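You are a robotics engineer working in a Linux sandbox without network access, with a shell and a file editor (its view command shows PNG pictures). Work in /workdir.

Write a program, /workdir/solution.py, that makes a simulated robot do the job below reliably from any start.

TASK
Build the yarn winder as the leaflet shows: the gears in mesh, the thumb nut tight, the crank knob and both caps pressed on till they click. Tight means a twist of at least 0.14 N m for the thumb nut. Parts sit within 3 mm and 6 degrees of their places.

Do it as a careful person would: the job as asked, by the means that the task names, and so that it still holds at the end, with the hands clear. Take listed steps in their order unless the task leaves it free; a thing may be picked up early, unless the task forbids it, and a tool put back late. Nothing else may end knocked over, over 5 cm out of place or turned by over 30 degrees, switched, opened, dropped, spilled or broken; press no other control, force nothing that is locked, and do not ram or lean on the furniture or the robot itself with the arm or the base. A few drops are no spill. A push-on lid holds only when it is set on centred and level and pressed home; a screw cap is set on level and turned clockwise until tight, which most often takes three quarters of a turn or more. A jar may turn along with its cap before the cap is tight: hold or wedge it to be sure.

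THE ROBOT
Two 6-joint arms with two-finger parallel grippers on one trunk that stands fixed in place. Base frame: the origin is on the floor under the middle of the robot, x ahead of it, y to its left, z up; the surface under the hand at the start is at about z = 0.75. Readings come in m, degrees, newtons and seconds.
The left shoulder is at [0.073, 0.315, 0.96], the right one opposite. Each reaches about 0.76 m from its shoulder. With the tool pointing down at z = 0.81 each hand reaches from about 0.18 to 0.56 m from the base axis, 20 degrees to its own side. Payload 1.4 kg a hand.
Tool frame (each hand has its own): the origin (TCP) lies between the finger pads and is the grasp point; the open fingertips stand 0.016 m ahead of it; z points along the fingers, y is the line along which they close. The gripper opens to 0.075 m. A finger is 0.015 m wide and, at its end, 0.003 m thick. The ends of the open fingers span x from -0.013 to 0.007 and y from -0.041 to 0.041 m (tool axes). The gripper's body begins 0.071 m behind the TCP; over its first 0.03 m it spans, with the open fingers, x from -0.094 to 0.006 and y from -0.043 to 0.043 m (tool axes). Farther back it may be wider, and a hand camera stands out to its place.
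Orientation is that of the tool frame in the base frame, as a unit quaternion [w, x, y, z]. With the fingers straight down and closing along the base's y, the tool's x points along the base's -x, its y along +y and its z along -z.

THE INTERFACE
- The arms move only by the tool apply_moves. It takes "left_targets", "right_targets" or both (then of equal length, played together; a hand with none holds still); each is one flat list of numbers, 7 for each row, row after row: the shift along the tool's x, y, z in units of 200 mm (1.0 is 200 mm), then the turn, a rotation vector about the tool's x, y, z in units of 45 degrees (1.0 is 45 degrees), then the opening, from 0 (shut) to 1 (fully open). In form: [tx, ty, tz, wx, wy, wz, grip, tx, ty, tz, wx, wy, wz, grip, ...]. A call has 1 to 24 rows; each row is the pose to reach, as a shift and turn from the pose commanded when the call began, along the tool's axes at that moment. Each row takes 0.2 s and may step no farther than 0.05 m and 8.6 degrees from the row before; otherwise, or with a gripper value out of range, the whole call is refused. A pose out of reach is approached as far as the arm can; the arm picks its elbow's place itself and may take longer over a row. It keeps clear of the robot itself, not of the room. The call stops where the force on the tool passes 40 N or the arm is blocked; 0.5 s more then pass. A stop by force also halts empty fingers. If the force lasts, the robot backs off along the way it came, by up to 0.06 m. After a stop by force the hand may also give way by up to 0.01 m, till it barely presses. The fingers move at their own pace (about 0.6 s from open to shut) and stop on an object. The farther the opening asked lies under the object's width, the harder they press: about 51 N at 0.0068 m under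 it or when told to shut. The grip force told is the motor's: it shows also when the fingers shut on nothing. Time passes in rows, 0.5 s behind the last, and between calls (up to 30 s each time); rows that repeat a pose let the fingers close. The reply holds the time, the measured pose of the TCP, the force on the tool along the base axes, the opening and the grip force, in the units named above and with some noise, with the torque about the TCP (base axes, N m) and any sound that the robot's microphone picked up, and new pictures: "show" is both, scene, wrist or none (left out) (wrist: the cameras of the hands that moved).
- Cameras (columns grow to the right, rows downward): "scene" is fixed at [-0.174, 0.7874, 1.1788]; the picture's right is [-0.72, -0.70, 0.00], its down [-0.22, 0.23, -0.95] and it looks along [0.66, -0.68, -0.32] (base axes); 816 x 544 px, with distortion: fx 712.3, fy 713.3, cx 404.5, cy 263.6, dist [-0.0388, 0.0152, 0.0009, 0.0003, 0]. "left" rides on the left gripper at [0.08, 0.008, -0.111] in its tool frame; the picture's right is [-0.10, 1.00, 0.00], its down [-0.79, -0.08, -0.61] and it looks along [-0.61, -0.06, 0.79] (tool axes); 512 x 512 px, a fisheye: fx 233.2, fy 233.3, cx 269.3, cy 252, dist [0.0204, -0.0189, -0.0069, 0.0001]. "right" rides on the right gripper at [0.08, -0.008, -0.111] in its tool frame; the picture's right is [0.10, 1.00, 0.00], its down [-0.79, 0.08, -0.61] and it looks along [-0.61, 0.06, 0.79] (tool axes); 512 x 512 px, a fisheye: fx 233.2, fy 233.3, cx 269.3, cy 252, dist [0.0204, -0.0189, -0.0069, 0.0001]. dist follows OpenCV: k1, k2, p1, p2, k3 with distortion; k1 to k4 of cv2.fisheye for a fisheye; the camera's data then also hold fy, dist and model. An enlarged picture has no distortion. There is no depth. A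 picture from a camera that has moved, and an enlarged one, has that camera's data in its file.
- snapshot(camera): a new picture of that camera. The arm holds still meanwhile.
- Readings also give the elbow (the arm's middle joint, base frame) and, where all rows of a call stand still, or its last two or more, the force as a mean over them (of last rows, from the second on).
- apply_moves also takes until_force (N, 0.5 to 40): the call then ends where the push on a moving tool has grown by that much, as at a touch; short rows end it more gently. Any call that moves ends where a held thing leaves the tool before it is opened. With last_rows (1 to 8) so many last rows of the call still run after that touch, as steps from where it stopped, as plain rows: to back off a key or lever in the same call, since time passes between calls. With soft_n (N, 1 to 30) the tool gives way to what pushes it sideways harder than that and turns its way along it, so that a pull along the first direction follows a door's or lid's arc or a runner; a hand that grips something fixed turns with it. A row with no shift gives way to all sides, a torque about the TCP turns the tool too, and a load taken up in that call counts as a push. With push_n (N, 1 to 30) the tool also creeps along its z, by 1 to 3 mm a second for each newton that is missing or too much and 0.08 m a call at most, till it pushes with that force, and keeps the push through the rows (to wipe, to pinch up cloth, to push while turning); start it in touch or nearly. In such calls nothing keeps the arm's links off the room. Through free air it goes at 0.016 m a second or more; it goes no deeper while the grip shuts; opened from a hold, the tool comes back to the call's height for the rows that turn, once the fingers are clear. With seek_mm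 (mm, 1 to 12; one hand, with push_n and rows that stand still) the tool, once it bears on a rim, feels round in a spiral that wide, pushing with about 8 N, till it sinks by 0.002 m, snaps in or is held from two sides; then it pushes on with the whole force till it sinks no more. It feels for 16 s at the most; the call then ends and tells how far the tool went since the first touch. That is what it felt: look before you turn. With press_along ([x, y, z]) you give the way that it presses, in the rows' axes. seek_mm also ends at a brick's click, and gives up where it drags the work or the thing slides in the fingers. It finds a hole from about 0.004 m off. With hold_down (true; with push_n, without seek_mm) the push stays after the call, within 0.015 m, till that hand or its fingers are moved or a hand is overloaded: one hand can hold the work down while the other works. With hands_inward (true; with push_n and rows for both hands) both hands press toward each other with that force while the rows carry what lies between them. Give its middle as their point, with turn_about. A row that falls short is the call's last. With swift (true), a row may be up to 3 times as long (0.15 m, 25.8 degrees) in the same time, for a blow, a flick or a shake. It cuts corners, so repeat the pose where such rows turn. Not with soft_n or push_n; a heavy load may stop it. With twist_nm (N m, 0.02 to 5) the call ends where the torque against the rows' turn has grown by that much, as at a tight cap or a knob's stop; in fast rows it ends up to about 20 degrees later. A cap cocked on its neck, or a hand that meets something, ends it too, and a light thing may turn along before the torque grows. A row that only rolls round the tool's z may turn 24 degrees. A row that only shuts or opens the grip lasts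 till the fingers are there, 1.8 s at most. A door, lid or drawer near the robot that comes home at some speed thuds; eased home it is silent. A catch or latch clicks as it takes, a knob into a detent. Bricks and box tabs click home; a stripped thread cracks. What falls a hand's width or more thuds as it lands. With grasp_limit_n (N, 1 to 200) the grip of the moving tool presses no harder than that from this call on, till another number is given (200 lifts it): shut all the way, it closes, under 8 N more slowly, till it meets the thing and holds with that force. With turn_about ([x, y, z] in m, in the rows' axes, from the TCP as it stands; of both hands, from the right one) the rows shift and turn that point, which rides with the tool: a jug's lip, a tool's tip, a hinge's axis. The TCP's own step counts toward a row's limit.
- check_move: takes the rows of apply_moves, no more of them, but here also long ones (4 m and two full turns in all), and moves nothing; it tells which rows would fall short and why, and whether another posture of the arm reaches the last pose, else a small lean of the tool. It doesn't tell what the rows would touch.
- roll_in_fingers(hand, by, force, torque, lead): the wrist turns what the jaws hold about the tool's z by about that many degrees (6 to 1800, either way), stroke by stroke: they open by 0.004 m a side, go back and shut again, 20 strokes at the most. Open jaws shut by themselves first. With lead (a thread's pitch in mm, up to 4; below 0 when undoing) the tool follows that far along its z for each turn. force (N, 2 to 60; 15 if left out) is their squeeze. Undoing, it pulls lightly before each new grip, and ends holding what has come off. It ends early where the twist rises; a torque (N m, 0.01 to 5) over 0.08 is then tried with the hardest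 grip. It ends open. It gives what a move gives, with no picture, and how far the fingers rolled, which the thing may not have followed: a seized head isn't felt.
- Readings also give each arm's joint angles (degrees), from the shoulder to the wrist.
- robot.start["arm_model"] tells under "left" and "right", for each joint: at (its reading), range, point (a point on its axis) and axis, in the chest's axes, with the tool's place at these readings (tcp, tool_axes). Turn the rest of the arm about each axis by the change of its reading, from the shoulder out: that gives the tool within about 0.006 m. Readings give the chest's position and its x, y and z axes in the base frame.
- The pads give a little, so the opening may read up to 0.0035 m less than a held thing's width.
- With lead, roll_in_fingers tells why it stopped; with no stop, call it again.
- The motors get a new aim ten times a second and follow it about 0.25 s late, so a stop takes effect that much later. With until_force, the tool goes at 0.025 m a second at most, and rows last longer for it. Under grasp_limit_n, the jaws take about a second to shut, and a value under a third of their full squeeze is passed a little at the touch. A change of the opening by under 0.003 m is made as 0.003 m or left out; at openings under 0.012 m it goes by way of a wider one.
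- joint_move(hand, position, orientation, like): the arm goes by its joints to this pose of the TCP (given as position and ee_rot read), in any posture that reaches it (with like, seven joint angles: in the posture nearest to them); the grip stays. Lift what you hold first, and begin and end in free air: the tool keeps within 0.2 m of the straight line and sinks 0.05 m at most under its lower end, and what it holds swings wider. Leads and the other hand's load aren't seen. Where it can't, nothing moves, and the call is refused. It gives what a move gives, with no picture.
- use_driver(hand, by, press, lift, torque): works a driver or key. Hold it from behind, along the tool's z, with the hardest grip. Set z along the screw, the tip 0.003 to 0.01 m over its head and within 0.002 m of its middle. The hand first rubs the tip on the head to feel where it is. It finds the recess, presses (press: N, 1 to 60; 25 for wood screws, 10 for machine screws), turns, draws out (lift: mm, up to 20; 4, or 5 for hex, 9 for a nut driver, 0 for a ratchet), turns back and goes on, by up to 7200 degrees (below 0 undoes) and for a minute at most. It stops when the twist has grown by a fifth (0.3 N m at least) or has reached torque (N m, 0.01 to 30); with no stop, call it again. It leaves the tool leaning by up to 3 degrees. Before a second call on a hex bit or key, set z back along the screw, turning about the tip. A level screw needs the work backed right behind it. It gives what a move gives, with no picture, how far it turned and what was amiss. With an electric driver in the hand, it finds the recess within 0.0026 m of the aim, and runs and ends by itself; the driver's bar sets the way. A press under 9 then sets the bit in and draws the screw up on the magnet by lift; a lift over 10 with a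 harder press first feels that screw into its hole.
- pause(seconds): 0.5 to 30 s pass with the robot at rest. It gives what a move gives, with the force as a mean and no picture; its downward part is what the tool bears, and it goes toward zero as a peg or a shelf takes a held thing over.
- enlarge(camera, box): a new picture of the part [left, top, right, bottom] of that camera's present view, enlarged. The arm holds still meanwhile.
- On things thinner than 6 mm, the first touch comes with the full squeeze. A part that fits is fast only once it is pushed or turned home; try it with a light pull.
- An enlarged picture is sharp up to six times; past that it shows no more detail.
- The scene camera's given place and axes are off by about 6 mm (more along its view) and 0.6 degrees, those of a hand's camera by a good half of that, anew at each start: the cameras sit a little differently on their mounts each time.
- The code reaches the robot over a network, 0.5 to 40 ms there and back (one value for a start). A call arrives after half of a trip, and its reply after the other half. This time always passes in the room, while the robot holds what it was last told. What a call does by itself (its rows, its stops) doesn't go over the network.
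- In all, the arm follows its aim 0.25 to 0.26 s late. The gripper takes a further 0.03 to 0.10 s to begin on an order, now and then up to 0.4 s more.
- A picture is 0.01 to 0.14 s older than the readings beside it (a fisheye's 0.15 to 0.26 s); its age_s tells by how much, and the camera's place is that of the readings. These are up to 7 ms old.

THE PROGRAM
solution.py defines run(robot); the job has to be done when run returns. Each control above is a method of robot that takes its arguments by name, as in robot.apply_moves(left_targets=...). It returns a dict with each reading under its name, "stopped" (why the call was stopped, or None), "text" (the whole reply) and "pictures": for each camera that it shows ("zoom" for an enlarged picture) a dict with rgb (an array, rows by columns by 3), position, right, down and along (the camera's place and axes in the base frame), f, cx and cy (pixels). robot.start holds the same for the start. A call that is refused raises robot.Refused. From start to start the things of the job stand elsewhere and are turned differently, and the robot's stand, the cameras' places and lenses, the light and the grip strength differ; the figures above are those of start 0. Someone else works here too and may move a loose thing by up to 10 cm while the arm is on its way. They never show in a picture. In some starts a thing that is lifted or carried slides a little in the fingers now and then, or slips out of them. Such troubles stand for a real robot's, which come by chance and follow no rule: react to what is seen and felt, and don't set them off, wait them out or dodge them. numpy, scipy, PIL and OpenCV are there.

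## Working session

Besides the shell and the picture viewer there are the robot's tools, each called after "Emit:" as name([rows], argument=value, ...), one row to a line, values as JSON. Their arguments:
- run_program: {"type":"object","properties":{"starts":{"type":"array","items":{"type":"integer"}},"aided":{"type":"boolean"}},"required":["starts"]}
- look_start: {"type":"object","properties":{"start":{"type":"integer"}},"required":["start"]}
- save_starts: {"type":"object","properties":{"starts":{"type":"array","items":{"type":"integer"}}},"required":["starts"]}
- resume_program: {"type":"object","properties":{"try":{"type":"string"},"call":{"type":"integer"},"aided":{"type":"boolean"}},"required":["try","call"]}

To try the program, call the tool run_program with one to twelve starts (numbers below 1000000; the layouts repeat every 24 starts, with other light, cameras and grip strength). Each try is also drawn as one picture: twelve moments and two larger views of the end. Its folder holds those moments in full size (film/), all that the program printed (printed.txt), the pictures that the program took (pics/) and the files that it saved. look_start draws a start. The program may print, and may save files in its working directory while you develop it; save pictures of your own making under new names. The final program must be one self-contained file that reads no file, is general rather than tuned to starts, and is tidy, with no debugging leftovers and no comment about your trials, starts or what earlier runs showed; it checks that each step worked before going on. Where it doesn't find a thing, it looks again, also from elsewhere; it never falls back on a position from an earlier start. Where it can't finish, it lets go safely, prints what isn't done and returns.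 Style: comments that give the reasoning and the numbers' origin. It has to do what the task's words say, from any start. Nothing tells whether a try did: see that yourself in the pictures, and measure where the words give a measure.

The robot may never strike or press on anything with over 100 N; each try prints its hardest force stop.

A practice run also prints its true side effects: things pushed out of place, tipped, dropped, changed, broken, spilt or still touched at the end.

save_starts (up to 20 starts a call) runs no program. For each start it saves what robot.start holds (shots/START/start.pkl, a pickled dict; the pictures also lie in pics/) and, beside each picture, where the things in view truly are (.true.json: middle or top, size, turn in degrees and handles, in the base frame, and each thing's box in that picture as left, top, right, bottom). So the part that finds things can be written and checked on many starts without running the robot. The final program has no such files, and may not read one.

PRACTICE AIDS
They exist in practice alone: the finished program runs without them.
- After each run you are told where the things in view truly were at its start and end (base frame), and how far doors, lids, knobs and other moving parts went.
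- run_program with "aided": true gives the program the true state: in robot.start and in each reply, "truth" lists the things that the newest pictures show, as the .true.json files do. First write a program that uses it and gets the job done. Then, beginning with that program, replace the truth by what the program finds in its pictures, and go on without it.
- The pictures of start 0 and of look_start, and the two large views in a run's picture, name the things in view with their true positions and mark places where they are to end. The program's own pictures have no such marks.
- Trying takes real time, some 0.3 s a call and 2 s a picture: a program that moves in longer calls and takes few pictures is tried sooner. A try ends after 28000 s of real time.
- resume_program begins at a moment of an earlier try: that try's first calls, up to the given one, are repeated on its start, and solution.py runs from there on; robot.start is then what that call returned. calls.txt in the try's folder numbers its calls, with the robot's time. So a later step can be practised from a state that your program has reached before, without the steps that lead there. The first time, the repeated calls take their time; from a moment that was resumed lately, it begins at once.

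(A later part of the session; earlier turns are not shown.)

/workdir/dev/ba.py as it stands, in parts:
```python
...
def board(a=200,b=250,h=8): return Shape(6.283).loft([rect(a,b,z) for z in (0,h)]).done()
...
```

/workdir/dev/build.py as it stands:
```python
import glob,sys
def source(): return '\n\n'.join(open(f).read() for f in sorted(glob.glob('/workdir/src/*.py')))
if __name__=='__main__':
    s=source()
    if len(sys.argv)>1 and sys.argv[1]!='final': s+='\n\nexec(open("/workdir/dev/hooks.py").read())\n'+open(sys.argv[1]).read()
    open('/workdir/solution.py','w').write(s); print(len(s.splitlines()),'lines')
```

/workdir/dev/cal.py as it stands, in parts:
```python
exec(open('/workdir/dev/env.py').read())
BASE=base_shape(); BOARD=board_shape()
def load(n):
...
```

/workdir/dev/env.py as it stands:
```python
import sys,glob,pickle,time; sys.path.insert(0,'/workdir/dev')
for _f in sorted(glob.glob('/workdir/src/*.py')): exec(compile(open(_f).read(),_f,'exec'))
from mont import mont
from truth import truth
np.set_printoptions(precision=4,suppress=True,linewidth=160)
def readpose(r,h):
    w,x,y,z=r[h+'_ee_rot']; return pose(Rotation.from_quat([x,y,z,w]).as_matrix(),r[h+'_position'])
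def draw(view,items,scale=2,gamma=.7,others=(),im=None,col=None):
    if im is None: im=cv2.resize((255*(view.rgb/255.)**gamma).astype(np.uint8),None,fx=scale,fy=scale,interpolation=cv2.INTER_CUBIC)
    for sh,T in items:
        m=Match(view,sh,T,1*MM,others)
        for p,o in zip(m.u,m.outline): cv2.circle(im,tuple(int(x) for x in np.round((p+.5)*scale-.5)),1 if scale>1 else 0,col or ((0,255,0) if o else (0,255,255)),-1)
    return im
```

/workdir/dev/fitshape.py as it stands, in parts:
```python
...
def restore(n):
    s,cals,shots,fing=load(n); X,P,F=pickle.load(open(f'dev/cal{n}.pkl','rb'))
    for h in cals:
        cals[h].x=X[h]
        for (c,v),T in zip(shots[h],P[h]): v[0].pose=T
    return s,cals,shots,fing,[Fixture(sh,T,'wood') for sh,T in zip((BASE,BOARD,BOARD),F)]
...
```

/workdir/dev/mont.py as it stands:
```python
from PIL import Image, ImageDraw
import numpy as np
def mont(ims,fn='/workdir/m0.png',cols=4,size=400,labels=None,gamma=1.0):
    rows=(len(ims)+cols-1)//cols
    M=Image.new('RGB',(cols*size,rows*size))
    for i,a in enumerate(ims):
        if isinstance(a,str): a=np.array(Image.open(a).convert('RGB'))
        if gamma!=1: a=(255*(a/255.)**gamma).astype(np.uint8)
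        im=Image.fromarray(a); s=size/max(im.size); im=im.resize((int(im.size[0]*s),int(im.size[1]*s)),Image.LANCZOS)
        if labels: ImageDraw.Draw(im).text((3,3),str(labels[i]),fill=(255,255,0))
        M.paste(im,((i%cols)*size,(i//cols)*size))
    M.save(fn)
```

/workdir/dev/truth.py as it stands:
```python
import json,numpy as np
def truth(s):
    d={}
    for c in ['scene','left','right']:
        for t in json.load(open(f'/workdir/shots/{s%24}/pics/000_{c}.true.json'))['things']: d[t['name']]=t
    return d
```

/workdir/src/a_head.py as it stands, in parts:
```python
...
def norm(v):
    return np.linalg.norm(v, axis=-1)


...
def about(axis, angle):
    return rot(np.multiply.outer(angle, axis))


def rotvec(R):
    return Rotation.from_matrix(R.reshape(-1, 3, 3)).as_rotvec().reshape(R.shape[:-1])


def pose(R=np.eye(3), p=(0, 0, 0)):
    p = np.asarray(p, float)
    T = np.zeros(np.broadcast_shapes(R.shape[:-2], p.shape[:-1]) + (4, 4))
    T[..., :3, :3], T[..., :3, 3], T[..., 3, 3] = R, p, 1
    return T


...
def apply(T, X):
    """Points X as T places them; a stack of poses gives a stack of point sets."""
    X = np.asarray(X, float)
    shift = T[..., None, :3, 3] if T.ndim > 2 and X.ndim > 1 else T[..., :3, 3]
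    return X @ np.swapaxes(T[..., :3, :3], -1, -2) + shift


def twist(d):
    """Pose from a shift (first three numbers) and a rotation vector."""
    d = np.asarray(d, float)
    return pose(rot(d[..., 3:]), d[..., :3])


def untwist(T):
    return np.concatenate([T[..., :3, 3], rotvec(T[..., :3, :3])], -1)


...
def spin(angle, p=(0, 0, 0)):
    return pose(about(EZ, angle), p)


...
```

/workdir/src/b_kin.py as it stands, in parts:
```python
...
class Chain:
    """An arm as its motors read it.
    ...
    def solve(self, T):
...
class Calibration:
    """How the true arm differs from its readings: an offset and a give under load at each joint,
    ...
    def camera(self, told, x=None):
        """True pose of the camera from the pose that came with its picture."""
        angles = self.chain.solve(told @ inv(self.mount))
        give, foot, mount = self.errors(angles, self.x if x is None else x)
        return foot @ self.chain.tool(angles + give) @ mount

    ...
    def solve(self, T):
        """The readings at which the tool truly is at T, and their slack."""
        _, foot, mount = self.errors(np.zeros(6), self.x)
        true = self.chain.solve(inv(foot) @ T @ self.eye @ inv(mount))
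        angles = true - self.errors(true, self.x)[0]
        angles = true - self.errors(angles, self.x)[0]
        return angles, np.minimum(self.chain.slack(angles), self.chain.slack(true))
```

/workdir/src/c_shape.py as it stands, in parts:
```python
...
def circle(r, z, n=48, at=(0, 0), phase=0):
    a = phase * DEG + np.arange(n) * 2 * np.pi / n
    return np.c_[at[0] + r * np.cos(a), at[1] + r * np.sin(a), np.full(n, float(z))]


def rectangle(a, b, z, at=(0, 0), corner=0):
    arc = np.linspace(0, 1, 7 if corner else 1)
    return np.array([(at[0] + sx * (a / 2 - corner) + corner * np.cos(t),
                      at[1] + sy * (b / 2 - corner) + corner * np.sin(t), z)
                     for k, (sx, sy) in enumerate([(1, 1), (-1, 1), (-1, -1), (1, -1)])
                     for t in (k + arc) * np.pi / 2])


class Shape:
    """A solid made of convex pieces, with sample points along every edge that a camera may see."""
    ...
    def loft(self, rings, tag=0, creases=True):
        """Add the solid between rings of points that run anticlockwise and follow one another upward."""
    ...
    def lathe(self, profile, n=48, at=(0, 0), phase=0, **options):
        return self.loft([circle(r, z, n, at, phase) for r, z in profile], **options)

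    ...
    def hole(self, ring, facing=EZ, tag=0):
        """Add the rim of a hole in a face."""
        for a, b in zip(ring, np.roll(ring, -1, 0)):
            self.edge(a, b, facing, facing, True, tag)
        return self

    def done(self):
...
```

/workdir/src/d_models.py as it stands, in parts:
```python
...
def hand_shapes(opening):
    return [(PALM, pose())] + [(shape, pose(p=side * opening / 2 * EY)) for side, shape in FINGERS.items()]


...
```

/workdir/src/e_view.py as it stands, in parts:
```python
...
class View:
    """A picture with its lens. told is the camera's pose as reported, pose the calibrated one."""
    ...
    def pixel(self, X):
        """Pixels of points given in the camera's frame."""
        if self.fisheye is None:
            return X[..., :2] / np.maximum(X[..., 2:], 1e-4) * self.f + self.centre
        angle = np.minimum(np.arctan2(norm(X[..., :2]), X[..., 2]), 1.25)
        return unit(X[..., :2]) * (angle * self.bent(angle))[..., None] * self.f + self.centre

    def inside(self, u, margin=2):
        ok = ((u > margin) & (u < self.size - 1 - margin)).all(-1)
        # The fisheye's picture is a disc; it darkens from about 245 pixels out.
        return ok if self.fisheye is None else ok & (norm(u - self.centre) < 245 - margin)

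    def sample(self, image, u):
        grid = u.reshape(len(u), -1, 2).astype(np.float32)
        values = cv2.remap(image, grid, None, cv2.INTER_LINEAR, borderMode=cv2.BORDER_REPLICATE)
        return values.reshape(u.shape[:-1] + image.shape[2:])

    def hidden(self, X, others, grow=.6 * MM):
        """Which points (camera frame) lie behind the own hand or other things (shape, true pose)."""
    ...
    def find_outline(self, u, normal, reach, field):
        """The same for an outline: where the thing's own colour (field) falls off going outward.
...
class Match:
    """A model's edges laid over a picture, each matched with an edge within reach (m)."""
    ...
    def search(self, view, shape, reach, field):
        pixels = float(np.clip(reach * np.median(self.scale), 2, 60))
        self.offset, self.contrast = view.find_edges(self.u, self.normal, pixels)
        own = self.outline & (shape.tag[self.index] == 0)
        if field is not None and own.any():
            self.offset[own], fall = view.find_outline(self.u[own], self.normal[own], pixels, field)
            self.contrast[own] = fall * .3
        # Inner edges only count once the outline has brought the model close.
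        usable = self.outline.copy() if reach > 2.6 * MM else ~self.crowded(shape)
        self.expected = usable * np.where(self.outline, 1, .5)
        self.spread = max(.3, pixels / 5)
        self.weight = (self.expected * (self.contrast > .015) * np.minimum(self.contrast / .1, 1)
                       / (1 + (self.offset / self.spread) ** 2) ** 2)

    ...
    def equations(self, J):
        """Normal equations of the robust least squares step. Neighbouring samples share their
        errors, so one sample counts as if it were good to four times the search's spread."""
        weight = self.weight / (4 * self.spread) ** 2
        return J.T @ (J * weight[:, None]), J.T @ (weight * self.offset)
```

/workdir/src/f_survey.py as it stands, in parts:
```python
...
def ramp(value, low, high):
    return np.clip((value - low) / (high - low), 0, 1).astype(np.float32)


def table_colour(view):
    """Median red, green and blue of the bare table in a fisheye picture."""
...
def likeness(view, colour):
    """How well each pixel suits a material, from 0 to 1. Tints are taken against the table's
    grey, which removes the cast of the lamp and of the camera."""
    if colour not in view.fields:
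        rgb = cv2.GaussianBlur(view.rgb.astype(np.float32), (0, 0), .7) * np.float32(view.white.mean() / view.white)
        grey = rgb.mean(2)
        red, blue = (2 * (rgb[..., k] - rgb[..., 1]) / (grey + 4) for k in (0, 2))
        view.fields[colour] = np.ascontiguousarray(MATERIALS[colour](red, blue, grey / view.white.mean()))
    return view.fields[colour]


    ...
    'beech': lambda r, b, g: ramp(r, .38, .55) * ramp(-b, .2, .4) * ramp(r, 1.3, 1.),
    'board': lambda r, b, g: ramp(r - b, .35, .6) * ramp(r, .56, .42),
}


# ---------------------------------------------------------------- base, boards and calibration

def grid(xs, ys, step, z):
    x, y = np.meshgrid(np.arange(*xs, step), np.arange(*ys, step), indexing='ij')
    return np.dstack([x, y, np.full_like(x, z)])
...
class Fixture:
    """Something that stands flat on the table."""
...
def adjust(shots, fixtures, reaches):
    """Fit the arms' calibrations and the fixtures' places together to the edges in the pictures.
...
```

View /workdir/m0.png

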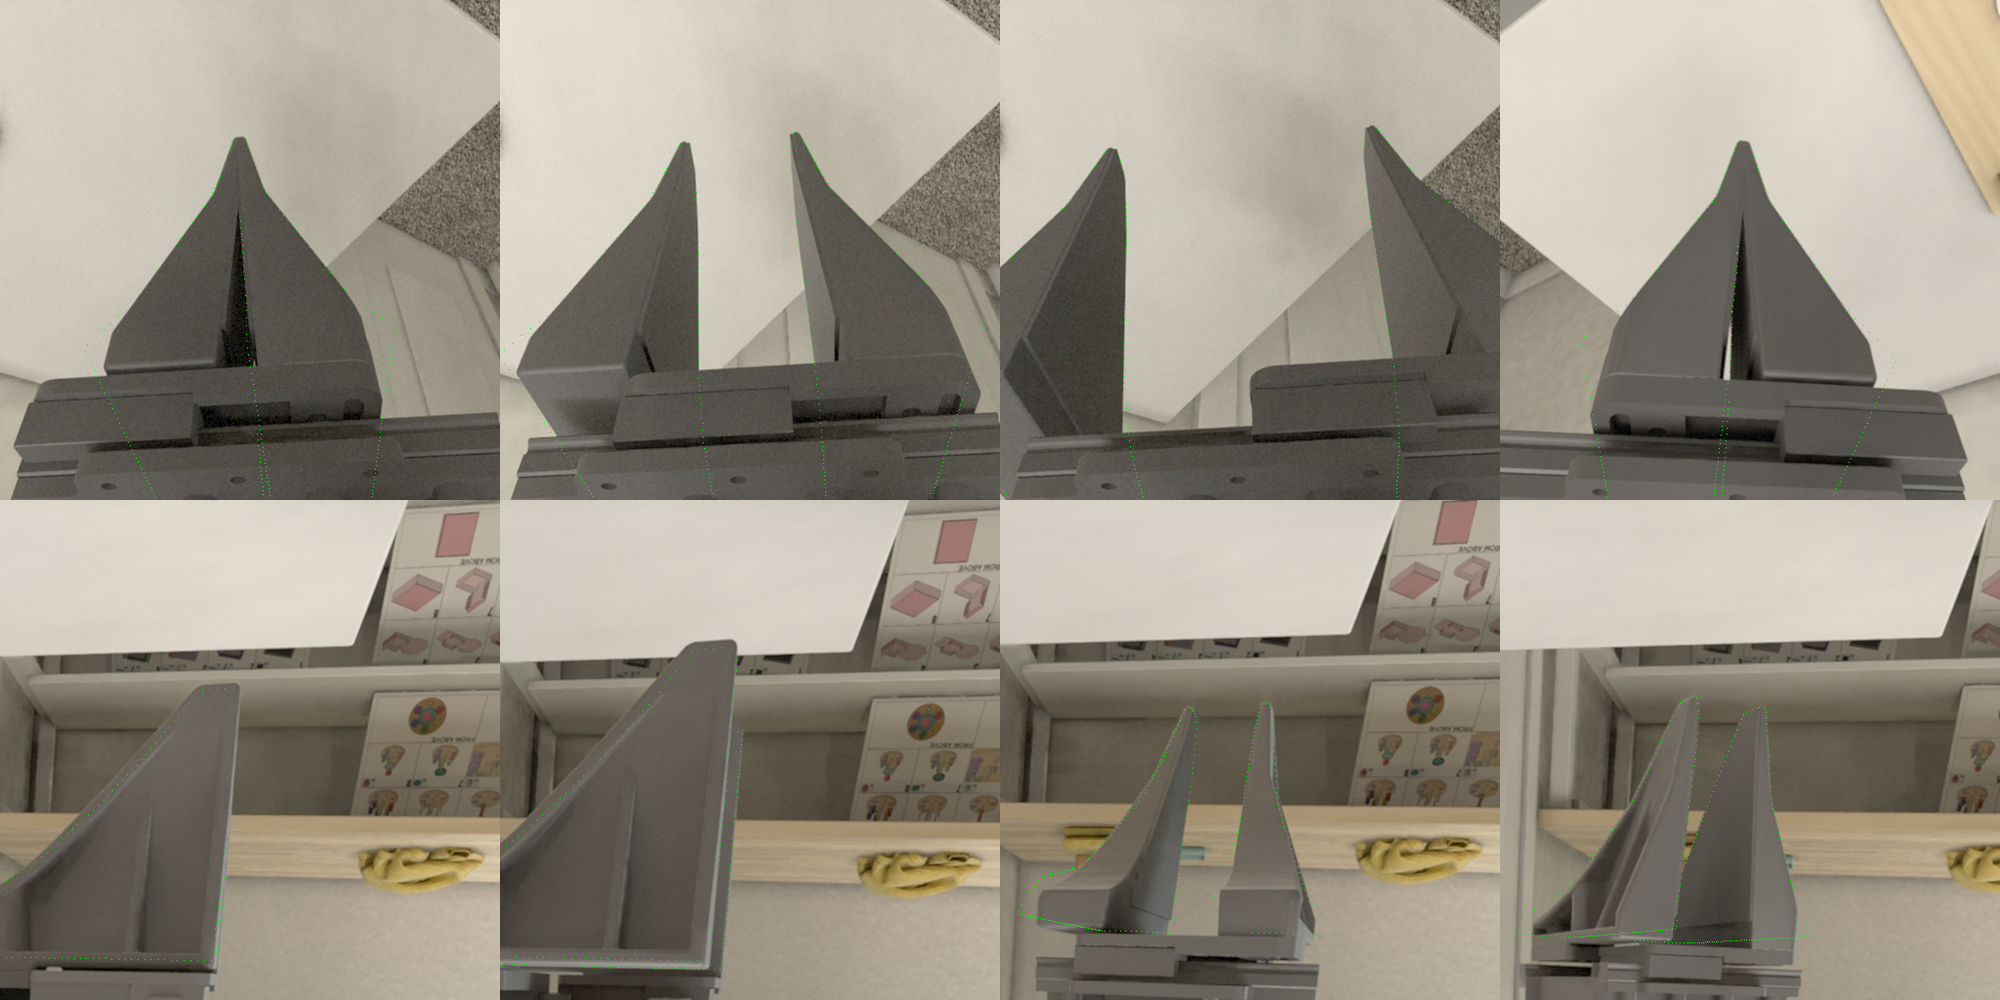

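```bash
cd /workdir
cat > dev/c5.py <<'E'
exec(open('/workdir/dev/cal.py').read().split(chr(10)+'if __name__')[0])
s,log=pickle.load(open('runs/005_start3/log.pkl','rb')); d=truth(3); cals={}; shots=[]; Z={}
X,P,F=pickle.load(open('dev/cal3.pkl','rb'))
for h in('left','right'):
    L=[l for l in log if l['hand']==h]
    cals[h]=c=Calibration(Chain(s,h),twist(np.mean([untwist(inv(readpose(l['r'],h))@View(l['pic']).told) for l in L],0))); c.x=X[h]; c.eye=c.mount@twist(c.x[18:])
for i,l in enumerate(log):
    h=l['hand']; c=cals[h]; V=[View(l['pic'])]
    for n,z in l['zooms'].items():
        v=View(z); Z[i,n]=v
        if z['f']>250: V.append(v)
    for v in V: v.own=[(sh,inv(c.eye)@T) for sh,T in hand_shapes(l['r'][h+'_opening'])]
    V[0].pose=c.camera(V[0].told); w=table_colour(V[0])
    for v in V: v.white=w
    shots.append((c,V))
fx=[Fixture(sh,T,'wood') for sh,T in zip((BASE,BOARD,BOARD),F)]
print(adjust(shots,fx,np.array([4,3,2,2,1.5,1,1,1])*MM),(adjust.rest.std(0)*([1e3]*3+[57.3]*3)).round(2))
for h,c in cals.items(): print('      ',(c.x[:6]/DEG).round(1),(c.x[7:11]/DEG).round(2),(c.x[12:15]*1e3).round(1),(c.x[15:18]/DEG).round(2),(c.x[18:21]*1e3).round(1),(c.x[21:]/DEG).round(2))
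# how well does the 8-picture survey predict these poses (relative to the base)?
for (c,V),l in list(zip(shots,log))[::2]:
    A=inv(F[0])@c.camera(V[0].told,X[l['hand']])@inv(c.eye); B=inv(fx[0].pose)@V[0].pose@inv(c.eye); a=c.chain.solve(V[0].told@inv(c.mount))
    print(l['hand'][0],(a/DEG).round(),((A-B)[:3,3]*1e3).round(1),(rotvec(A[:3,:3]@B[:3,:3].T)/DEG).round(2))
pickle.dump(({k:(v.pose,getattr(v,'white',None),v.own) for k,v in Z.items()},[f.pose for f in fx]),open('dev/c5.pkl','wb'))
mont([Z[k].rgb for k in[(31,'tall yarn guide'),(31,'short yarn guide'),(35,'tall yarn guide'),(37,'slots'),(33,'cone cap'),(3,'thumb nut')]],cols=3,size=620,gamma=.7)
E
export OMP_NUM_THREADS=1; python3 dev/c5.py
```

```text
0.8383641674780915 [0.19 0.09 0.09 0.03 0.07 0.03]
       [-1.   0.4  0.1  0.   1.3  0.1] [ 0.05 -0.01  0.11  0.45] [ 8.8 -2.7 -4.6] [ 0.07 -0.96 -0.06] [3.3 1.4 1.7] [ 0.03  0.08 -0.09]
       [-0.3  0.5 -0.4  2.1 -1.   3.2] [0.04 0.   0.22 0.26] [ 8.7 -3.9 -4.5] [-0.18 -0.69 -0.02] [ 0.8  2.  -2.2] [ 0.24 -0.12 -0.06]
l [ -3.  30. -10.  69.   0.  -3.] [-0.9 -0.3  1.4] [0.12 0.06 0.18]
l [-2.  9. 23. 23.  1. -2.] [-0.8  0.1  0.2] [0.04 0.2  0.07]
l [ -1.  42. -30.  63.   0.  -1.] [-0.7  0.2  1.2] [0.09 0.07 0.12]
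l [-1. 32. -9. 32.  1. -1.] [-0.7 -0.   0.1] [-0.03  0.2   0.  ]
l [-18.  43. -32.  74.   0.  -2.] [-0.7  0.4  1.1] [ 0.01 -0.02  0.13]
l [-15.   8.  30.   8.   0.  -0.] [-0.9  0.8 -0.4] [-0.01  0.21  0.07]
l [-16.  23. -12.  69.  -1.   4.] [-0.2 -0.5  0.8] [-0.1  -0.05 -0.04]
l [-33.  40. -13.  48.  -2.   6.] [-1.3  1.6  0.9] [-0.07 -0.03  0.17]
l [-37.  39. -33.  59.  -2.   3.] [-0.7  0.9 -0. ] [-0.2   0.13 -0.01]
l [-34.  37. -30.  66.  11. -32.] [0.  0.3 0. ] [-0.16  0.06  0.02]
l [-26.  40. -35.  85.   0. -66.] [ 1.3 -0.3  1.2] [-0.06 -0.11  0.18]
l [-27.  42. -38.  77. -21.   4.] [-0.2 -0.4  1.2] [-0.22 -0.09 -0.02]
l [-28.  13.  -4.  42.  -4.   5.] [-0.2  1.2 -0.7] [-0.08  0.16  0.05]
r [-13.  38. -25.  72.   1. -13.] [-0.2 -1.4  0.2] [ 0.21 -0.07 -0.12]
r [-15.  15.  13.  28.   9. -13.] [-0.4 -1.2 -0.9] [ 0.15  0.04 -0.09]
r [ -5.  40. -28.  63.   2.  -5.] [-0.2 -1.1  0.1] [ 0.2  -0.05 -0.03]
r [-4. 18. 14. 13.  3. -3.] [-0.5 -1.  -1. ] [0.14 0.09 0.01]
r [  3.  49. -42.  58.  -1.   3.] [-0.  -0.8  0.1] [ 0.2   0.01 -0.04]
r [ 12.  26. -15.  53.   3.  -7.] [ 0.4 -1.1 -0.4] [ 0.12 -0.02 -0.08]
r [ 22.  38. -33.  64.   1.  -3.] [ 0.4 -0.9 -0.1] [ 0.13 -0.02 -0.04]
r [ 29.  31. -20.  64. -12.  36.] [ 0.5 -0.6 -0.2] [ 0.29 -0.13 -0.12]
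r [ 37.  34. -23.  72. -21.   4.] [ 1.5 -0.8  0.2] [ 0.29 -0.06 -0.18]
```

View /workdir/m0.png

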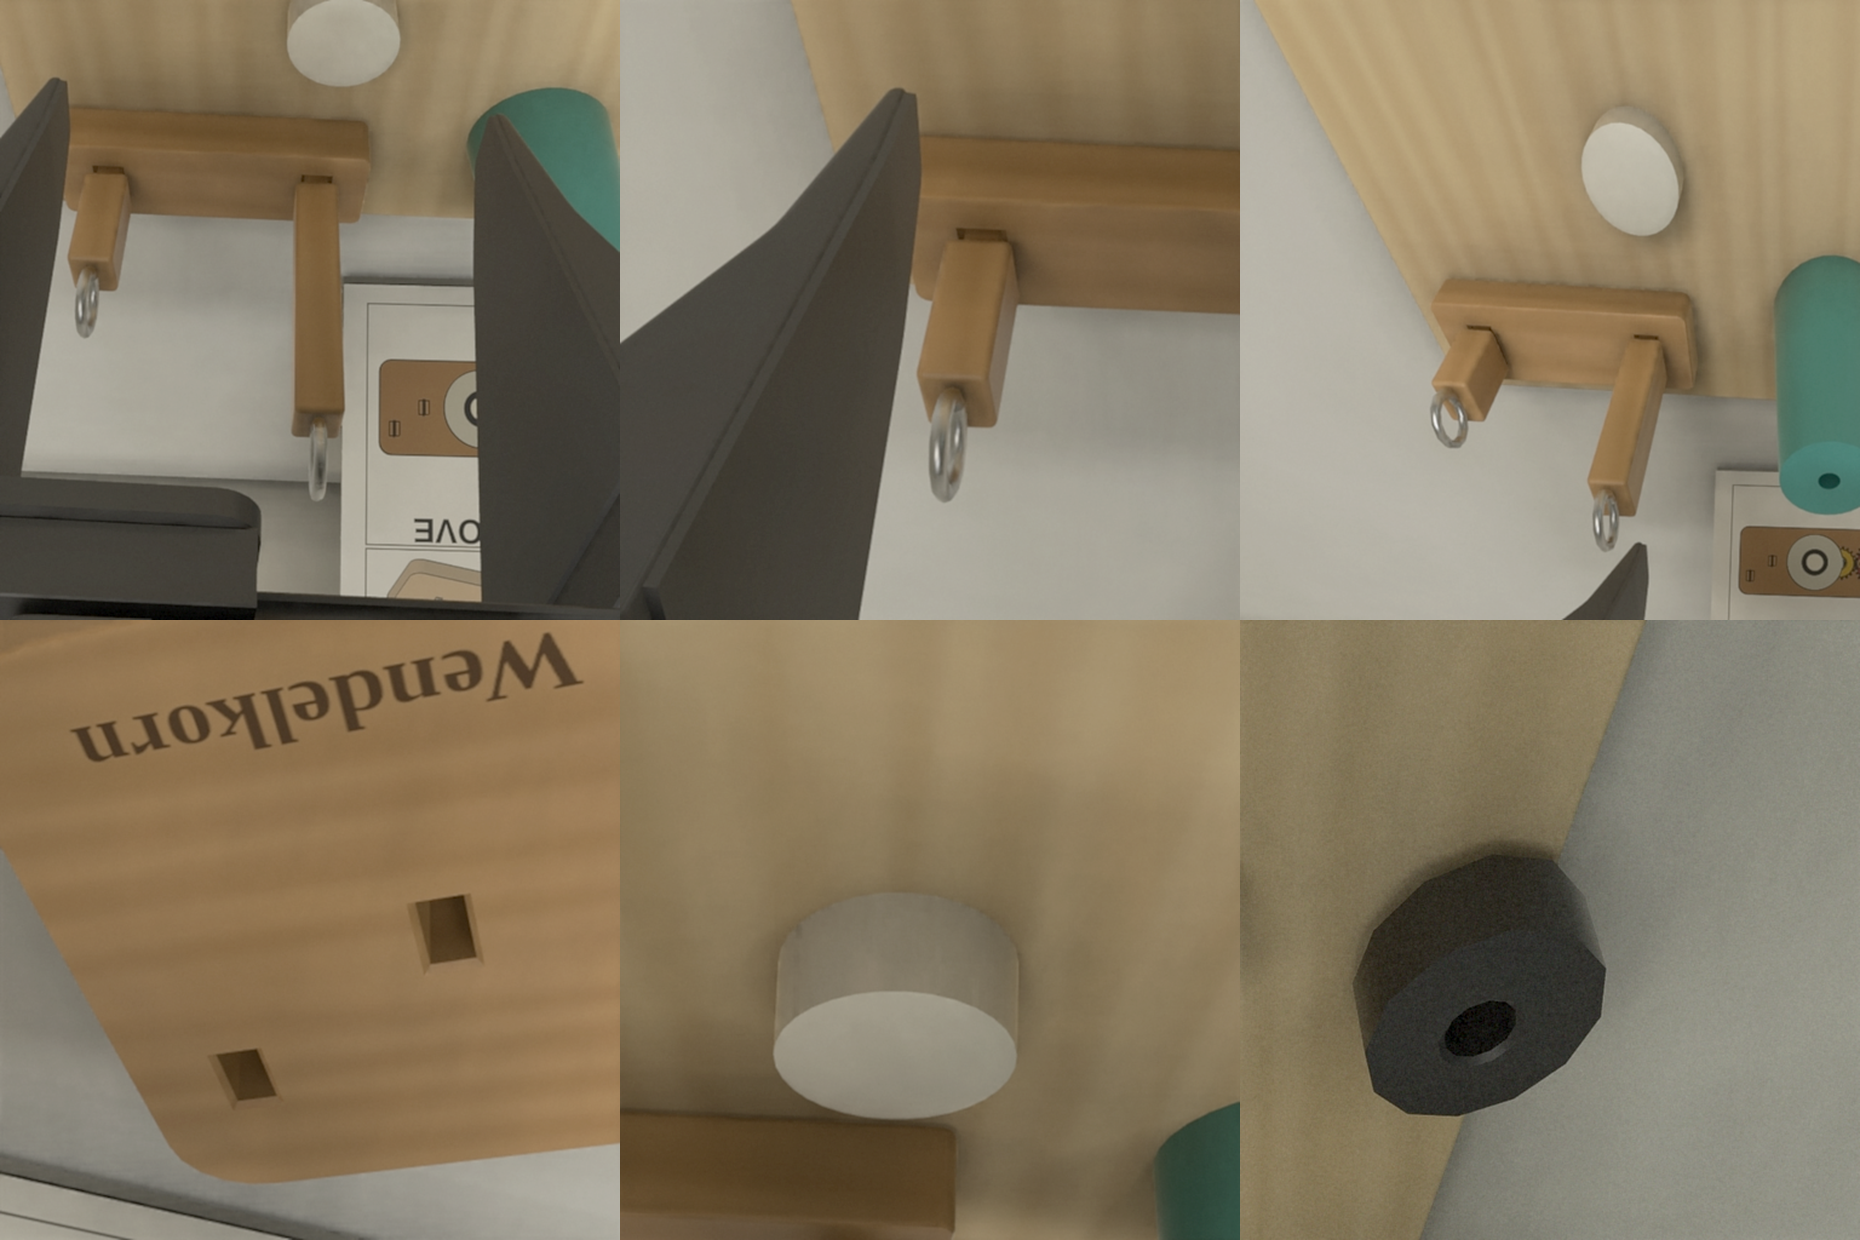

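```bash
cd /workdir && cat > dev/common.py <<'E'
exec(open('/workdir/dev/fitshape.py').read().split(chr(10)+'if __name__')[0])
def gauge(F,d):
    "my frame -> true frame"
    A=np.array([f[:2,3] for f in F]); B=np.array([d[k]['centre'][:2] for k in('yarn winder base','gear board','cone board')])
    a=(A-A.mean(0))@[1,1j]; b=(B-B.mean(0))@[1,1j]
    return pose(p=np.r_[B.mean(0),0])@spin(np.angle((b*a.conj()).sum()))@pose(p=-np.r_[A.mean(0),0])
ALL=(17,3,0,1,2,4,5,6,7,8,9,10,11)
E
cat > dev/t.py <<'E'
exec(open('/workdir/dev/common.py').read())
R={}
for n in ALL:
    s,cals,shots,fing,fx=restore(n); d=truth(n); G=inv(gauge([f.pose for f in fx],d))
    for k,t in d.items():
        if 'board' in k or 'leaf' in k: continue
        off={'large gear':.025,'medium gear':.016,'yarn plate':.03,'thumb nut':.009,'yarn winder base':.04}.get(k,.002)
        a=np.arange(12)*np.pi/6; P=apply(G,np.array(t['centre'])+off*np.c_[np.cos(a),np.sin(a),0*a]*[1,1,0]); 
        if 'base' in k: P[:,2]=.77
        if 'guide' in k: P=apply(G,np.array(t['centre'])+np.outer(np.linspace(-.01,.01,12),EZ))
        for h in cals:
            for c,(v,) in shots[h]:
                X=apply(inv(v.pose),P); u=v.pixel(X); ok=v.inside(u,25)&~v.hidden(X,[(f.shape,f.pose) for f in fx[:0]],.004)&(norm(X)<.36)
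                if ok.sum()<6: continue
                rgb=v.sample(v.rgb,u[ok])*(v.white.mean()/v.white); g=rgb.mean(1); R.setdefault(k,[]).append(np.median(np.c_[2*(rgb[:,0]-rgb[:,1])/(g+4),2*(rgb[:,2]-rgb[:,1])/(g+4),g/v.white.mean()],0))
for k,x in R.items(): print(k.ljust(18),len(x),np.percentile(x,[5,50,95],axis=0).T.round(2).tolist())
E
export OMP_NUM_THREADS=1; python3 dev/t.py
```

```text
yarn winder base   60 [[0.56, 0.61, 0.68], [-0.69, -0.65, -0.55], [0.63, 0.72, 0.81]]
large gear         18 [[2.36, 2.48, 2.58], [-0.2, -0.16, -0.13], [0.4, 0.46, 0.5]]
medium gear        38 [[0.44, 0.52, 0.58], [-1.83, -1.7, -1.29], [0.6, 0.68, 0.84]]
small gear         47 [[-0.79, -0.69, -0.63], [1.23, 1.37, 1.5], [0.37, 0.44, 0.56]]
yarn plate         43 [[-0.0, 0.02, 0.04], [-0.08, -0.06, -0.03], [0.98, 1.06, 1.21]]
tall yarn guide    51 [[0.61, 0.71, 0.8], [-0.86, -0.77, -0.69], [0.48, 0.54, 0.66]]
short yarn guide   30 [[0.55, 0.68, 0.78], [-0.83, -0.72, -0.59], [0.46, 0.54, 0.63]]
thumb nut          25 [[-0.03, 0.01, 0.07], [-0.08, 0.04, 0.1], [0.21, 0.29, 0.38]]
axle cap           21 [[-0.03, -0.01, 0.04], [-0.04, 0.07, 0.1], [0.21, 0.33, 0.46]]
crank knob         51 [[0.51, 0.67, 0.77], [-0.76, -0.65, -0.5], [0.56, 0.7, 0.83]]
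cone cap           45 [[-0.01, 0.01, 0.04], [-0.1, -0.05, -0.01], [0.99, 1.14, 1.25]]
winding cone       37 [[-1.26, -1.18, -1.03], [-0.27, -0.17, -0.03], [0.4, 0.49, 0.7]]
```

```bash
cd /workdir && cat > src/d_models.py <<'E'
# ---------------------------------------------------------------- the hand, the base and the parts
# Sizes were measured by fitting these models to enlarged pictures from several sides.

GRIP_MAX = 75 * MM
FINGER = np.array([  # sections in the tool's frame: z, front x, back x, inner y, outer y
    (-58, -95, 7.5, 3, 25), (-48, -94.6, 7.5, 3, 23.3), (-42, -63.9, 7.5, 2.6, 20.1),
    (-30, -45.6, 7.5, 2.2, 15), (-15, -30.2, 7.6, 1, 8.5), (-4, -19.9, 7.4, .2, 6.2),
    (6, -11.4, 7.5, 0, 4.45), (15, -3.9, 7.4, .15, 2.85), (16.1, -3.4, 4.9, .65, 2.6)])
FINGERS = {side: Shape(2).loft([rectangle(back - front, outer - inner, z, ((back + front) / 2, side * (outer + inner) / 2))
                                for z, front, back, inner, outer in FINGER], creases=False).done()
           for side in (1, -1)}
PALM = Shape().box(104, 100, -83, -57, (-43, 0)).lathe([(30, -200), (30, -83)], 16, (-40, 0)).done()


def hand_shapes(opening):
    return [(PALM, pose())] + [(shape, pose(p=side * opening / 2 * EY)) for side, shape in FINGERS.items()]


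DECK = 20                                                   # top of the base over the table
THREADED, SHORT, SPINDLE = (-88.1, 0), (-17.3, 0), (23.3, 0)  # the axles, from the base's middle
INNER_SLOT, CORNER_SLOT = (92.3, 0), (127.3, 25.1)
WASHER = DECK + 3.5                                         # the gears run on washers


def base_shape(fine):
    # The wood's edges are rounded, which makes the outline look a little thinner than the board.
    shape = Shape(3.1 if fine else None).box(290, 109.7, .9, DECK - .9, corner=16 * fine, creases=False)
    for at, steps in ((THREADED, [(5, 26), (4, 36.3)]), (SHORT, [(4, 30.1)]), (SPINDLE, [(3, 133.4)])):
        low = DECK
        for r, top in [(9, 3.5)] + steps:
            shape.lathe([(r, low), (r, DECK + top)], 24 if fine else 8, at, tag=1)
            low = DECK + top
    if fine:
        shape.step = 1.5
        for at in (INNER_SLOT, CORNER_SLOT):
            shape.hole(rectangle(7, 12.5, DECK, at), tag=1)
    return shape.done()


BASE, BASE_BULK = base_shape(True), base_shape(False)
BOARD = Shape(6).box(199.6, 249.4, 1.5, 6.5, creases=False).done()
BOARD_BULK = Shape().box(200, 250, 0, 8).done()


def gear_shape(count, root, step, tip=5.3, w=3.5, wt=.9, knee=2.5, roof=1.3, h=10):
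    """A toothed disc. The teeth's ends are roof-shaped, so that they slide past one another."""
    shape = Shape(step).lathe([(root, 0), (root, h)], 2 * count, creases=count > 12)
    tooth = np.array([(-.3, -w), (knee, -w), (tip, -wt), (tip, wt), (knee, w), (-.3, w)]) * [1, .5]
    for turn in about(EZ, np.arange(count) * 2 * np.pi / count):
        shape.loft([np.c_[tooth * [1, width] + [root, 0], [z] * 6] @ turn.T
                    for z, width in ((0, .4), (roof, 1), (h - roof, 1), (h, .4))], creases=False)
    return shape


def large_shape(root=42, tip=5.3, w=3.5, wt=.9, h=10, hr=13, hh=22, br=5.3, px=33, pr=3, ph=24):
    return (gear_shape(36, root, 2.51, tip, w, wt, h=h).lathe([(hr, h), (hr, hh)], 32).hole(circle(br, hh, 24)).hole(circle(br, 0, 24), -EZ)
            .lathe([(pr, h), (pr, ph)], 16, (px, 0), tag=1).done())


def medium_shape(root=22, tip=5.3, w=3.5, wt=.9, h=10, hr=11, hh=18, br=4.3):
    return gear_shape(20, root, 2.51, tip, w, wt, h=h).lathe([(hr, h), (hr, hh)], 32).hole(circle(br, hh, 24)).hole(circle(br, 0, 24), -EZ).done()


def small_shape(root=12, tip=5.3, w=3.5, wt=.9, h=10, r=11.5, hh=32, xr=9.1, xc=39.5, xt=7.8, top=42, br=4, ph=0):
    return (gear_shape(12, root, 1.51, tip, w, wt, h=h).lathe([(r, h), (r, hh)], 32).lathe([(xr, hh), (xr, xc), (xt, top)], 6, phase=ph)
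            .hole(circle(br, top, 6, phase=ph)).done())


def plate_shape(r=45, z0=0, h=3, xr=13.9, top=16, br=9.6):
    return Shape(2.01).lathe([(r, z0), (r, h)], 96).lathe([(xr, h), (xr, top)], 6).hole(circle(br, top, 6)).done()


def cone_shape(r0=21, r1=15, h=85, br=3.3):
    return Shape(2.01).lathe([(r0, 0), (r1, h)], 64).hole(circle(br, h, 16)).done()


def nut_shape(r=14, z0=3, h=14, br=4.3):
    return Shape(1.51).lathe([(r, z0), (r, h)], 12).hole(circle(br, h, 16)).hole(circle(br, z0, 16), -EZ).done()


def cap_shape(r=9, z0=0, h=11.5, r2=5, top=12.7, br=4):
    return Shape(1.01).lathe([(r, z0), (r, h), (r2, top)], 48).hole(circle(br, z0, 16), -EZ).done()


def knob_shape(r0=7.8, r1=7.8, z1=12, r2=9.8, z2=28, r3=9.8, z3=37, r4=5.5, h=43):
    return Shape(1.01).lathe([(r0, 0), (r1, z1), (r2, z2), (r3, z3), (r4, h)], 48).hole(circle(3, 0, 16), -EZ).done()


def guide_shape(a=12, b=16, z0=13, z1=84, c=1.2, ta=6, tb=12, zr=93, rr=7.8, wr=1.7):
    shape = Shape(1.51).box(a, b, z0, z1, corner=c, creases=False).box(ta, tb, 0, z0)
    arc = np.linspace(-60, 240, 11) * DEG
    wire = [(circle(wr, 0, 8) + [0, rr, 0]) @ about(EX, t).T + [0, 0, zr] for t in arc]
    for pair in zip(wire, wire[1:]):
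        shape.loft(pair, tag=1, creases=False)
    return shape.done()


def holder_shape(a=84, b=26, z0=9, z1=23):
    return Shape(2.01).box(a, b, z0, z1, creases=False, corner=2).done()
E
cat >> src/e_view.py <<'E'


def fit(shape, T, views, spread, reaches, others=(), colour=None, frame=None):
    """Move a model onto its edges in the views. spread tells how far T may be off: three shifts
    and three turns, in the given frame or about the model's middle. Returns the pose and the
    share of the edges that were found where they should be."""
    frame = T @ pose(p=shape.middle) if frame is None else frame
    link = inv(T) @ frame
    R = link[:3, :3]
    carry = np.block([[R, np.cross(link[:3, 3], R.T).T], [np.zeros((3, 3)), R]])
    stiffness = np.asarray(spread, float) ** -2
    for reach in reaches:
        H, b = np.diag(stiffness), -stiffness * untwist(inv(frame) @ T @ link)
        for view in views:
            match = Match(view, shape, T, reach * MM, others, colour and likeness(view, colour))
            dH, db = match.equations(match.by_thing @ carry)
            H, b = H + dH, b + db
        T = T @ link @ twist(np.linalg.solve(H, b)) @ inv(link)
    return T, agreement(shape, T, views, others)


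def agreement(shape, T, views, others=(), tag=None):
    """The share of the model's visible edges that lie on an edge in the pictures."""
    found, expected = 0, 3
    for view in views:
        match = Match(view, shape, T, 1 * MM, others)
        counts = match.expected * (1 if tag is None else shape.tag[match.index] == tag)
        close = np.exp(-.5 * (match.offset / np.maximum(.7, .25 * MM * match.scale)) ** 2)
        found += (counts * close * ramp(match.contrast, .012, .04)).sum()
        expected += counts.sum()
    return found / expected
E
python3 - <<'E'
s=open('/workdir/src/e_view.py').read()
old=s[s.index("            self.offset[own], fall ="):s.index("        # Inner edges only")]
new='''            offset, fall = view.find_outline(self.u[own], self.normal[own], pixels, field)
            # Against a ground of the same colour only the plain edge is left.
            plain = (fall < .12) & (reach < 2.6 * MM)
            self.offset[own] = np.where(plain, self.offset[own], offset)
            self.contrast[own] = np.where(plain, self.contrast[own], fall * .3)
'''
open('/workdir/src/e_view.py','w').write(s.replace(old,new))
s=open('/workdir/src/f_survey.py').read()
s=s.replace("grey / view.white.mean()))","grey / np.percentile(grey[grey > 15], 75)))")
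s=s.replace("""ramp(r, .56, .42),
""","""ramp(r, .56, .42),
    'red': lambda r, b, g: ramp(r, 1.1, 1.9),
    'yellow': lambda r, b, g: ramp(-b, .85, 1.35) * ramp(r, 1.4, .9),
    'blue': lambda r, b, g: ramp(b, .25, .9),
    'teal': lambda r, b, g: ramp(-r, .2, .8) * ramp(b, .7, .3),
    'black': lambda r, b, g: ramp(np.hypot(r, b), .5, .25) * ramp(g, .68, .42),
    'white': lambda r, b, g: ramp(np.hypot(r, b), .42, .22) * ramp(g, .4, .6),
""")
open('/workdir/src/f_survey.py','w').write(s)
E
sed -i 's/^BASE=base_shape(); BOARD=board_shape()$//' dev/cal.py
cat > dev/partfit.py <<'E'
import inspect
def defaults(f): return {k:float(p.default) for k,p in inspect.signature(f).parameters.items()}
def shapefit(mk,G,free,cases,colour,reaches,prior=.05):
    "cases: [T,views,spread,others]; shared shape parameters"
    T0=[c[0] for c in cases]
    for reach in reaches:
        S=mk(**G); D=[]
        for k in free:
            P=mk(**{**G,k:G[k]+1e-6}).points
            D.append((P-S.points)/1e-6 if len(P)==len(S.points) else 0*S.points)
        D=np.stack(D,-1); N=6*len(cases); H=np.eye(N+len(free))*prior; b=np.zeros(len(H))
        for i,(T,V,sp,oth) in enumerate(cases):
            c=np.r_[6*i+np.arange(6),N+np.arange(len(free))]; st=np.asarray(sp,float)**-2; H[c[:6],c[:6]]+=st; b[c[:6]]-=st*untwist(inv(T0[i])@T)
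            for v in V:
                m=Match(v,S,T,reach*MM,oth,likeness(v,colour) if reach>1.2 else None)
                dH,db=m.equations(np.c_[m.by_thing,np.einsum('ni,nik->nk',m.by_thing[:,:3],D[m.index])]); H[np.ix_(c,c)]+=dH; b[c]+=db
        d=np.linalg.solve(H,b)
        for i,c in enumerate(cases): c[0]=c[0]@twist(d[6*i:6*i+6])
        for k,x in zip(free,d[N:]): G[k]+=x
    sd=np.sqrt(np.diag(np.linalg.inv(H)))[N:]; S=mk(**G)
    print(mk.__name__,' '.join(f'{k}={G[k]:.2f}({s:.2f})' for k,s in zip(free,sd)),'q',[round(agreement(S,c[0],c[1],c[3]),2) for c in cases][:12])
    return S
E
cat > dev/t.py <<'E'
exec(open('/workdir/dev/env.py').read()); exec(open('/workdir/dev/partfit.py').read())
s,log=pickle.load(open('runs/005_start3/log.pkl','rb')); d=truth(3); ZP,F=pickle.load(open('dev/c5.pkl','rb')); Z={}
for (i,n),(P,w,own) in ZP.items():
    v=View(log[i]['zooms'][n]); v.pose,v.white,v.own=P,w,own; Z[i,n]=v
A=np.array([f[:2,3] for f in F]); B=np.array([d[k]['centre'][:2] for k in('yarn winder base','gear board','cone board')]); a=(A-A.mean(0))@[1,1j]; b=(B-B.mean(0))@[1,1j]
G=inv(pose(p=np.r_[B.mean(0),0])@spin(np.angle((b*a.conj()).sum()))@pose(p=-np.r_[A.mean(0),0]))
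def T0(n): t=d[n]; return G@spin(t['yaw']*DEG,t['centre'][:2]+[t['foot_top_z'][0]])
ims=[]; UP=[.005,.005,1e-5,1e-4,1e-4,.05]
def go(mk,n,col,free,keys,reaches=(3,2,2,1.5,1.5,1,1,1,.7,.7,.7),T=None,**kw):
    g=defaults(mk); g.update(kw); V=[Z[k] for k in keys]; C=[[T0(n) if T is None else T,V,UP,()]]
    S=shapefit(mk,g,free.split(),C,col,reaches); ims.append(draw(V[0],[(S,C[0][0])],1)); ims.append(draw(V[-1],[(S,C[0][0])],1)); return C[0][0]
gk=[(31,'tall yarn guide'),(33,'tall yarn guide'),(31,'short yarn guide'),(35,'tall yarn guide')]
Tt=go(guide_shape,'tall yarn guide','beech','a b z0 z1 zr rr wr',gk)
Ts=go(guide_shape,'short yarn guide','beech','a b z0 z1 zr rr wr',gk[::-1][:2],z1=44,zr=53)
Th=go(holder_shape,'short yarn guide','beech','a b z0 z1',gk,(5,4,3,3,2,2,1.5,1,1,1),T=pose(Tt[:3,:3],np.r_[(Tt+Ts)[:2,3]/2,.75]))
for T in(Tt,Ts,Th): print(untwist(inv(F[2])@T))
go(cap_shape,'cone cap','white','r z0 h',[(31,'cone cap'),(33,'cone cap'),(35,'tall yarn guide')],r=14,r2=7,h=12.5,top=12.7)
go(cap_shape,'axle cap','black','r z0 h',[(1,'axle cap'),(3,'axle cap')],h=12.5)
go(nut_shape,'thumb nut','black','r z0 h br',[(1,'thumb nut'),(3,'thumb nut')])
for ph in(0,15,30,45): go(small_shape,'small gear','blue','root tip w wt h r hh xr xc xt top br ph',[(9,'small gear'),(11,'small gear'),(11,'medium gear')],ph=ph)
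go(plate_shape,'yarn plate','white','r z0 h xr top br',[(27,'yarn plate'),(29,'yarn plate')])
go(medium_shape,'medium gear','yellow','root tip w wt h hr hh br',[(9,'medium gear'),(11,'medium gear')])
go(large_shape,'large gear','red','root tip w wt h hr hh br px pr ph',[(5,'large gear'),(7,'large gear')])
go(cone_shape,'winding cone','teal','r0 r1 h br',[(33,'winding cone'),(35,'winding cone')])
mont(ims[:6]+ims[7:8]+ims[9:10]+ims[11:12]+ims[13:14]+ims[17:18]+ims[20:21],cols=4,size=480)
E
export OMP_NUM_THREADS=1; python3 dev/t.py
```

```text
guide_shape a=11.77(0.12) b=15.49(0.52) z0=14.35(0.29) z1=83.37(0.26) zr=92.36(0.29) rr=7.94(0.26) wr=1.44(0.10) q [np.float64(0.66)]
guide_shape a=11.72(0.23) b=15.66(0.35) z0=12.11(0.39) z1=43.75(0.29) zr=52.62(0.27) rr=7.98(0.20) wr=1.47(0.09) q [np.float64(0.67)]
holder_shape a=89.42(0.29) b=29.07(0.39) z0=6.50(0.37) z1=22.68(0.23) q [np.float64(0.63)]
[-0.0095 -0.0948  0.012  -0.      0.     -3.133 ]
[-0.0694 -0.0948  0.012  -0.     -0.     -3.1399]
[-0.0399 -0.0954  0.     -0.      0.     -3.1414]
cap_shape r=14.06(0.05) z0=-1.13(0.18) h=10.39(0.13) q [np.float64(0.93)]
cap_shape r=8.96(0.09) z0=-0.66(0.58) h=10.98(0.56) q [np.float64(0.65)]
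nut_shape r=14.20(0.09) z0=0.22(0.40) h=11.51(0.33) br=4.14(0.37) q [np.float64(0.9)]
small_shape root=12.01(0.19) tip=5.17(0.21) w=3.48(0.25) wt=1.21(0.39) h=9.62(0.47) r=11.50(0.11) hh=31.82(0.35) xr=9.15(0.19) xc=39.78(0.31) xt=6.92(4.47) top=40.25(0.35) br=3.95(0.26) ph=2.76(2.17) q [np.float64(0.68)]
small_shape root=12.02(0.20) tip=5.22(0.22) w=3.41(0.27) wt=1.20(0.43) h=9.00(0.44) r=11.53(0.12) hh=31.78(0.35) xr=9.17(0.16) xc=38.97(0.33) xt=7.72(0.74) top=39.85(0.30) br=3.95(0.24) ph=17.11(2.32) q [np.float64(0.68)]
small_shape root=12.05(0.16) tip=5.16(0.18) w=3.55(0.23) wt=1.19(0.39) h=9.60(0.45) r=11.49(0.09) hh=31.81(0.36) xr=9.31(0.13) xc=38.24(0.35) xt=7.90(0.17) top=40.00(0.16) br=3.87(0.20) ph=30.02(1.17) q [np.float64(0.78)]
small_shape root=12.00(0.21) tip=5.24(0.23) w=3.45(0.27) wt=1.21(0.42) h=9.01(0.44) r=11.52(0.11) hh=31.28(0.37) xr=9.21(0.27) xc=38.23(1.08) xt=7.75(0.56) top=39.87(0.30) br=3.95(0.24) ph=42.19(2.21) q [np.float64(0.67)]Traceback (most recent call last):
  File "/workdir/dev/t.py", line 21, in <module>
    go(plate_shape,'yarn plate','white','r z0 h xr top br',[(27,'yarn plate'),(29,'yarn plate')])
    ~~^^^^^^^^^^^^^^^^^^^^^^^^^^^^^^^^^^^^^^^^^^^^^^^^^^^^^^^^^^^^^^^^^^^^^^^^^^^^^^^^^^^^^^^^^^^
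  File "/workdir/dev/t.py", line 11, in go
    S=shapefit(mk,g,free.split(),C,col,reaches); ims.append(draw(V[0],[(S,C[0][0])],1)); ims.append(draw(V[-1],[(S,C[0][0])],1)); return C[0][0]
  File "<string>", line 15, in shapefit
  File "/workdir/src/f_survey.py", line 22, in likeness
    rgb = cv2.GaussianBlur(view.rgb.astype(np.float32), (0, 0), .7) * np.float32(view.white.mean() / view.white)
                                                                                 ^^^^^^^^^^^^^^^
AttributeError: 'NoneType' object has no attribute 'mean'
```

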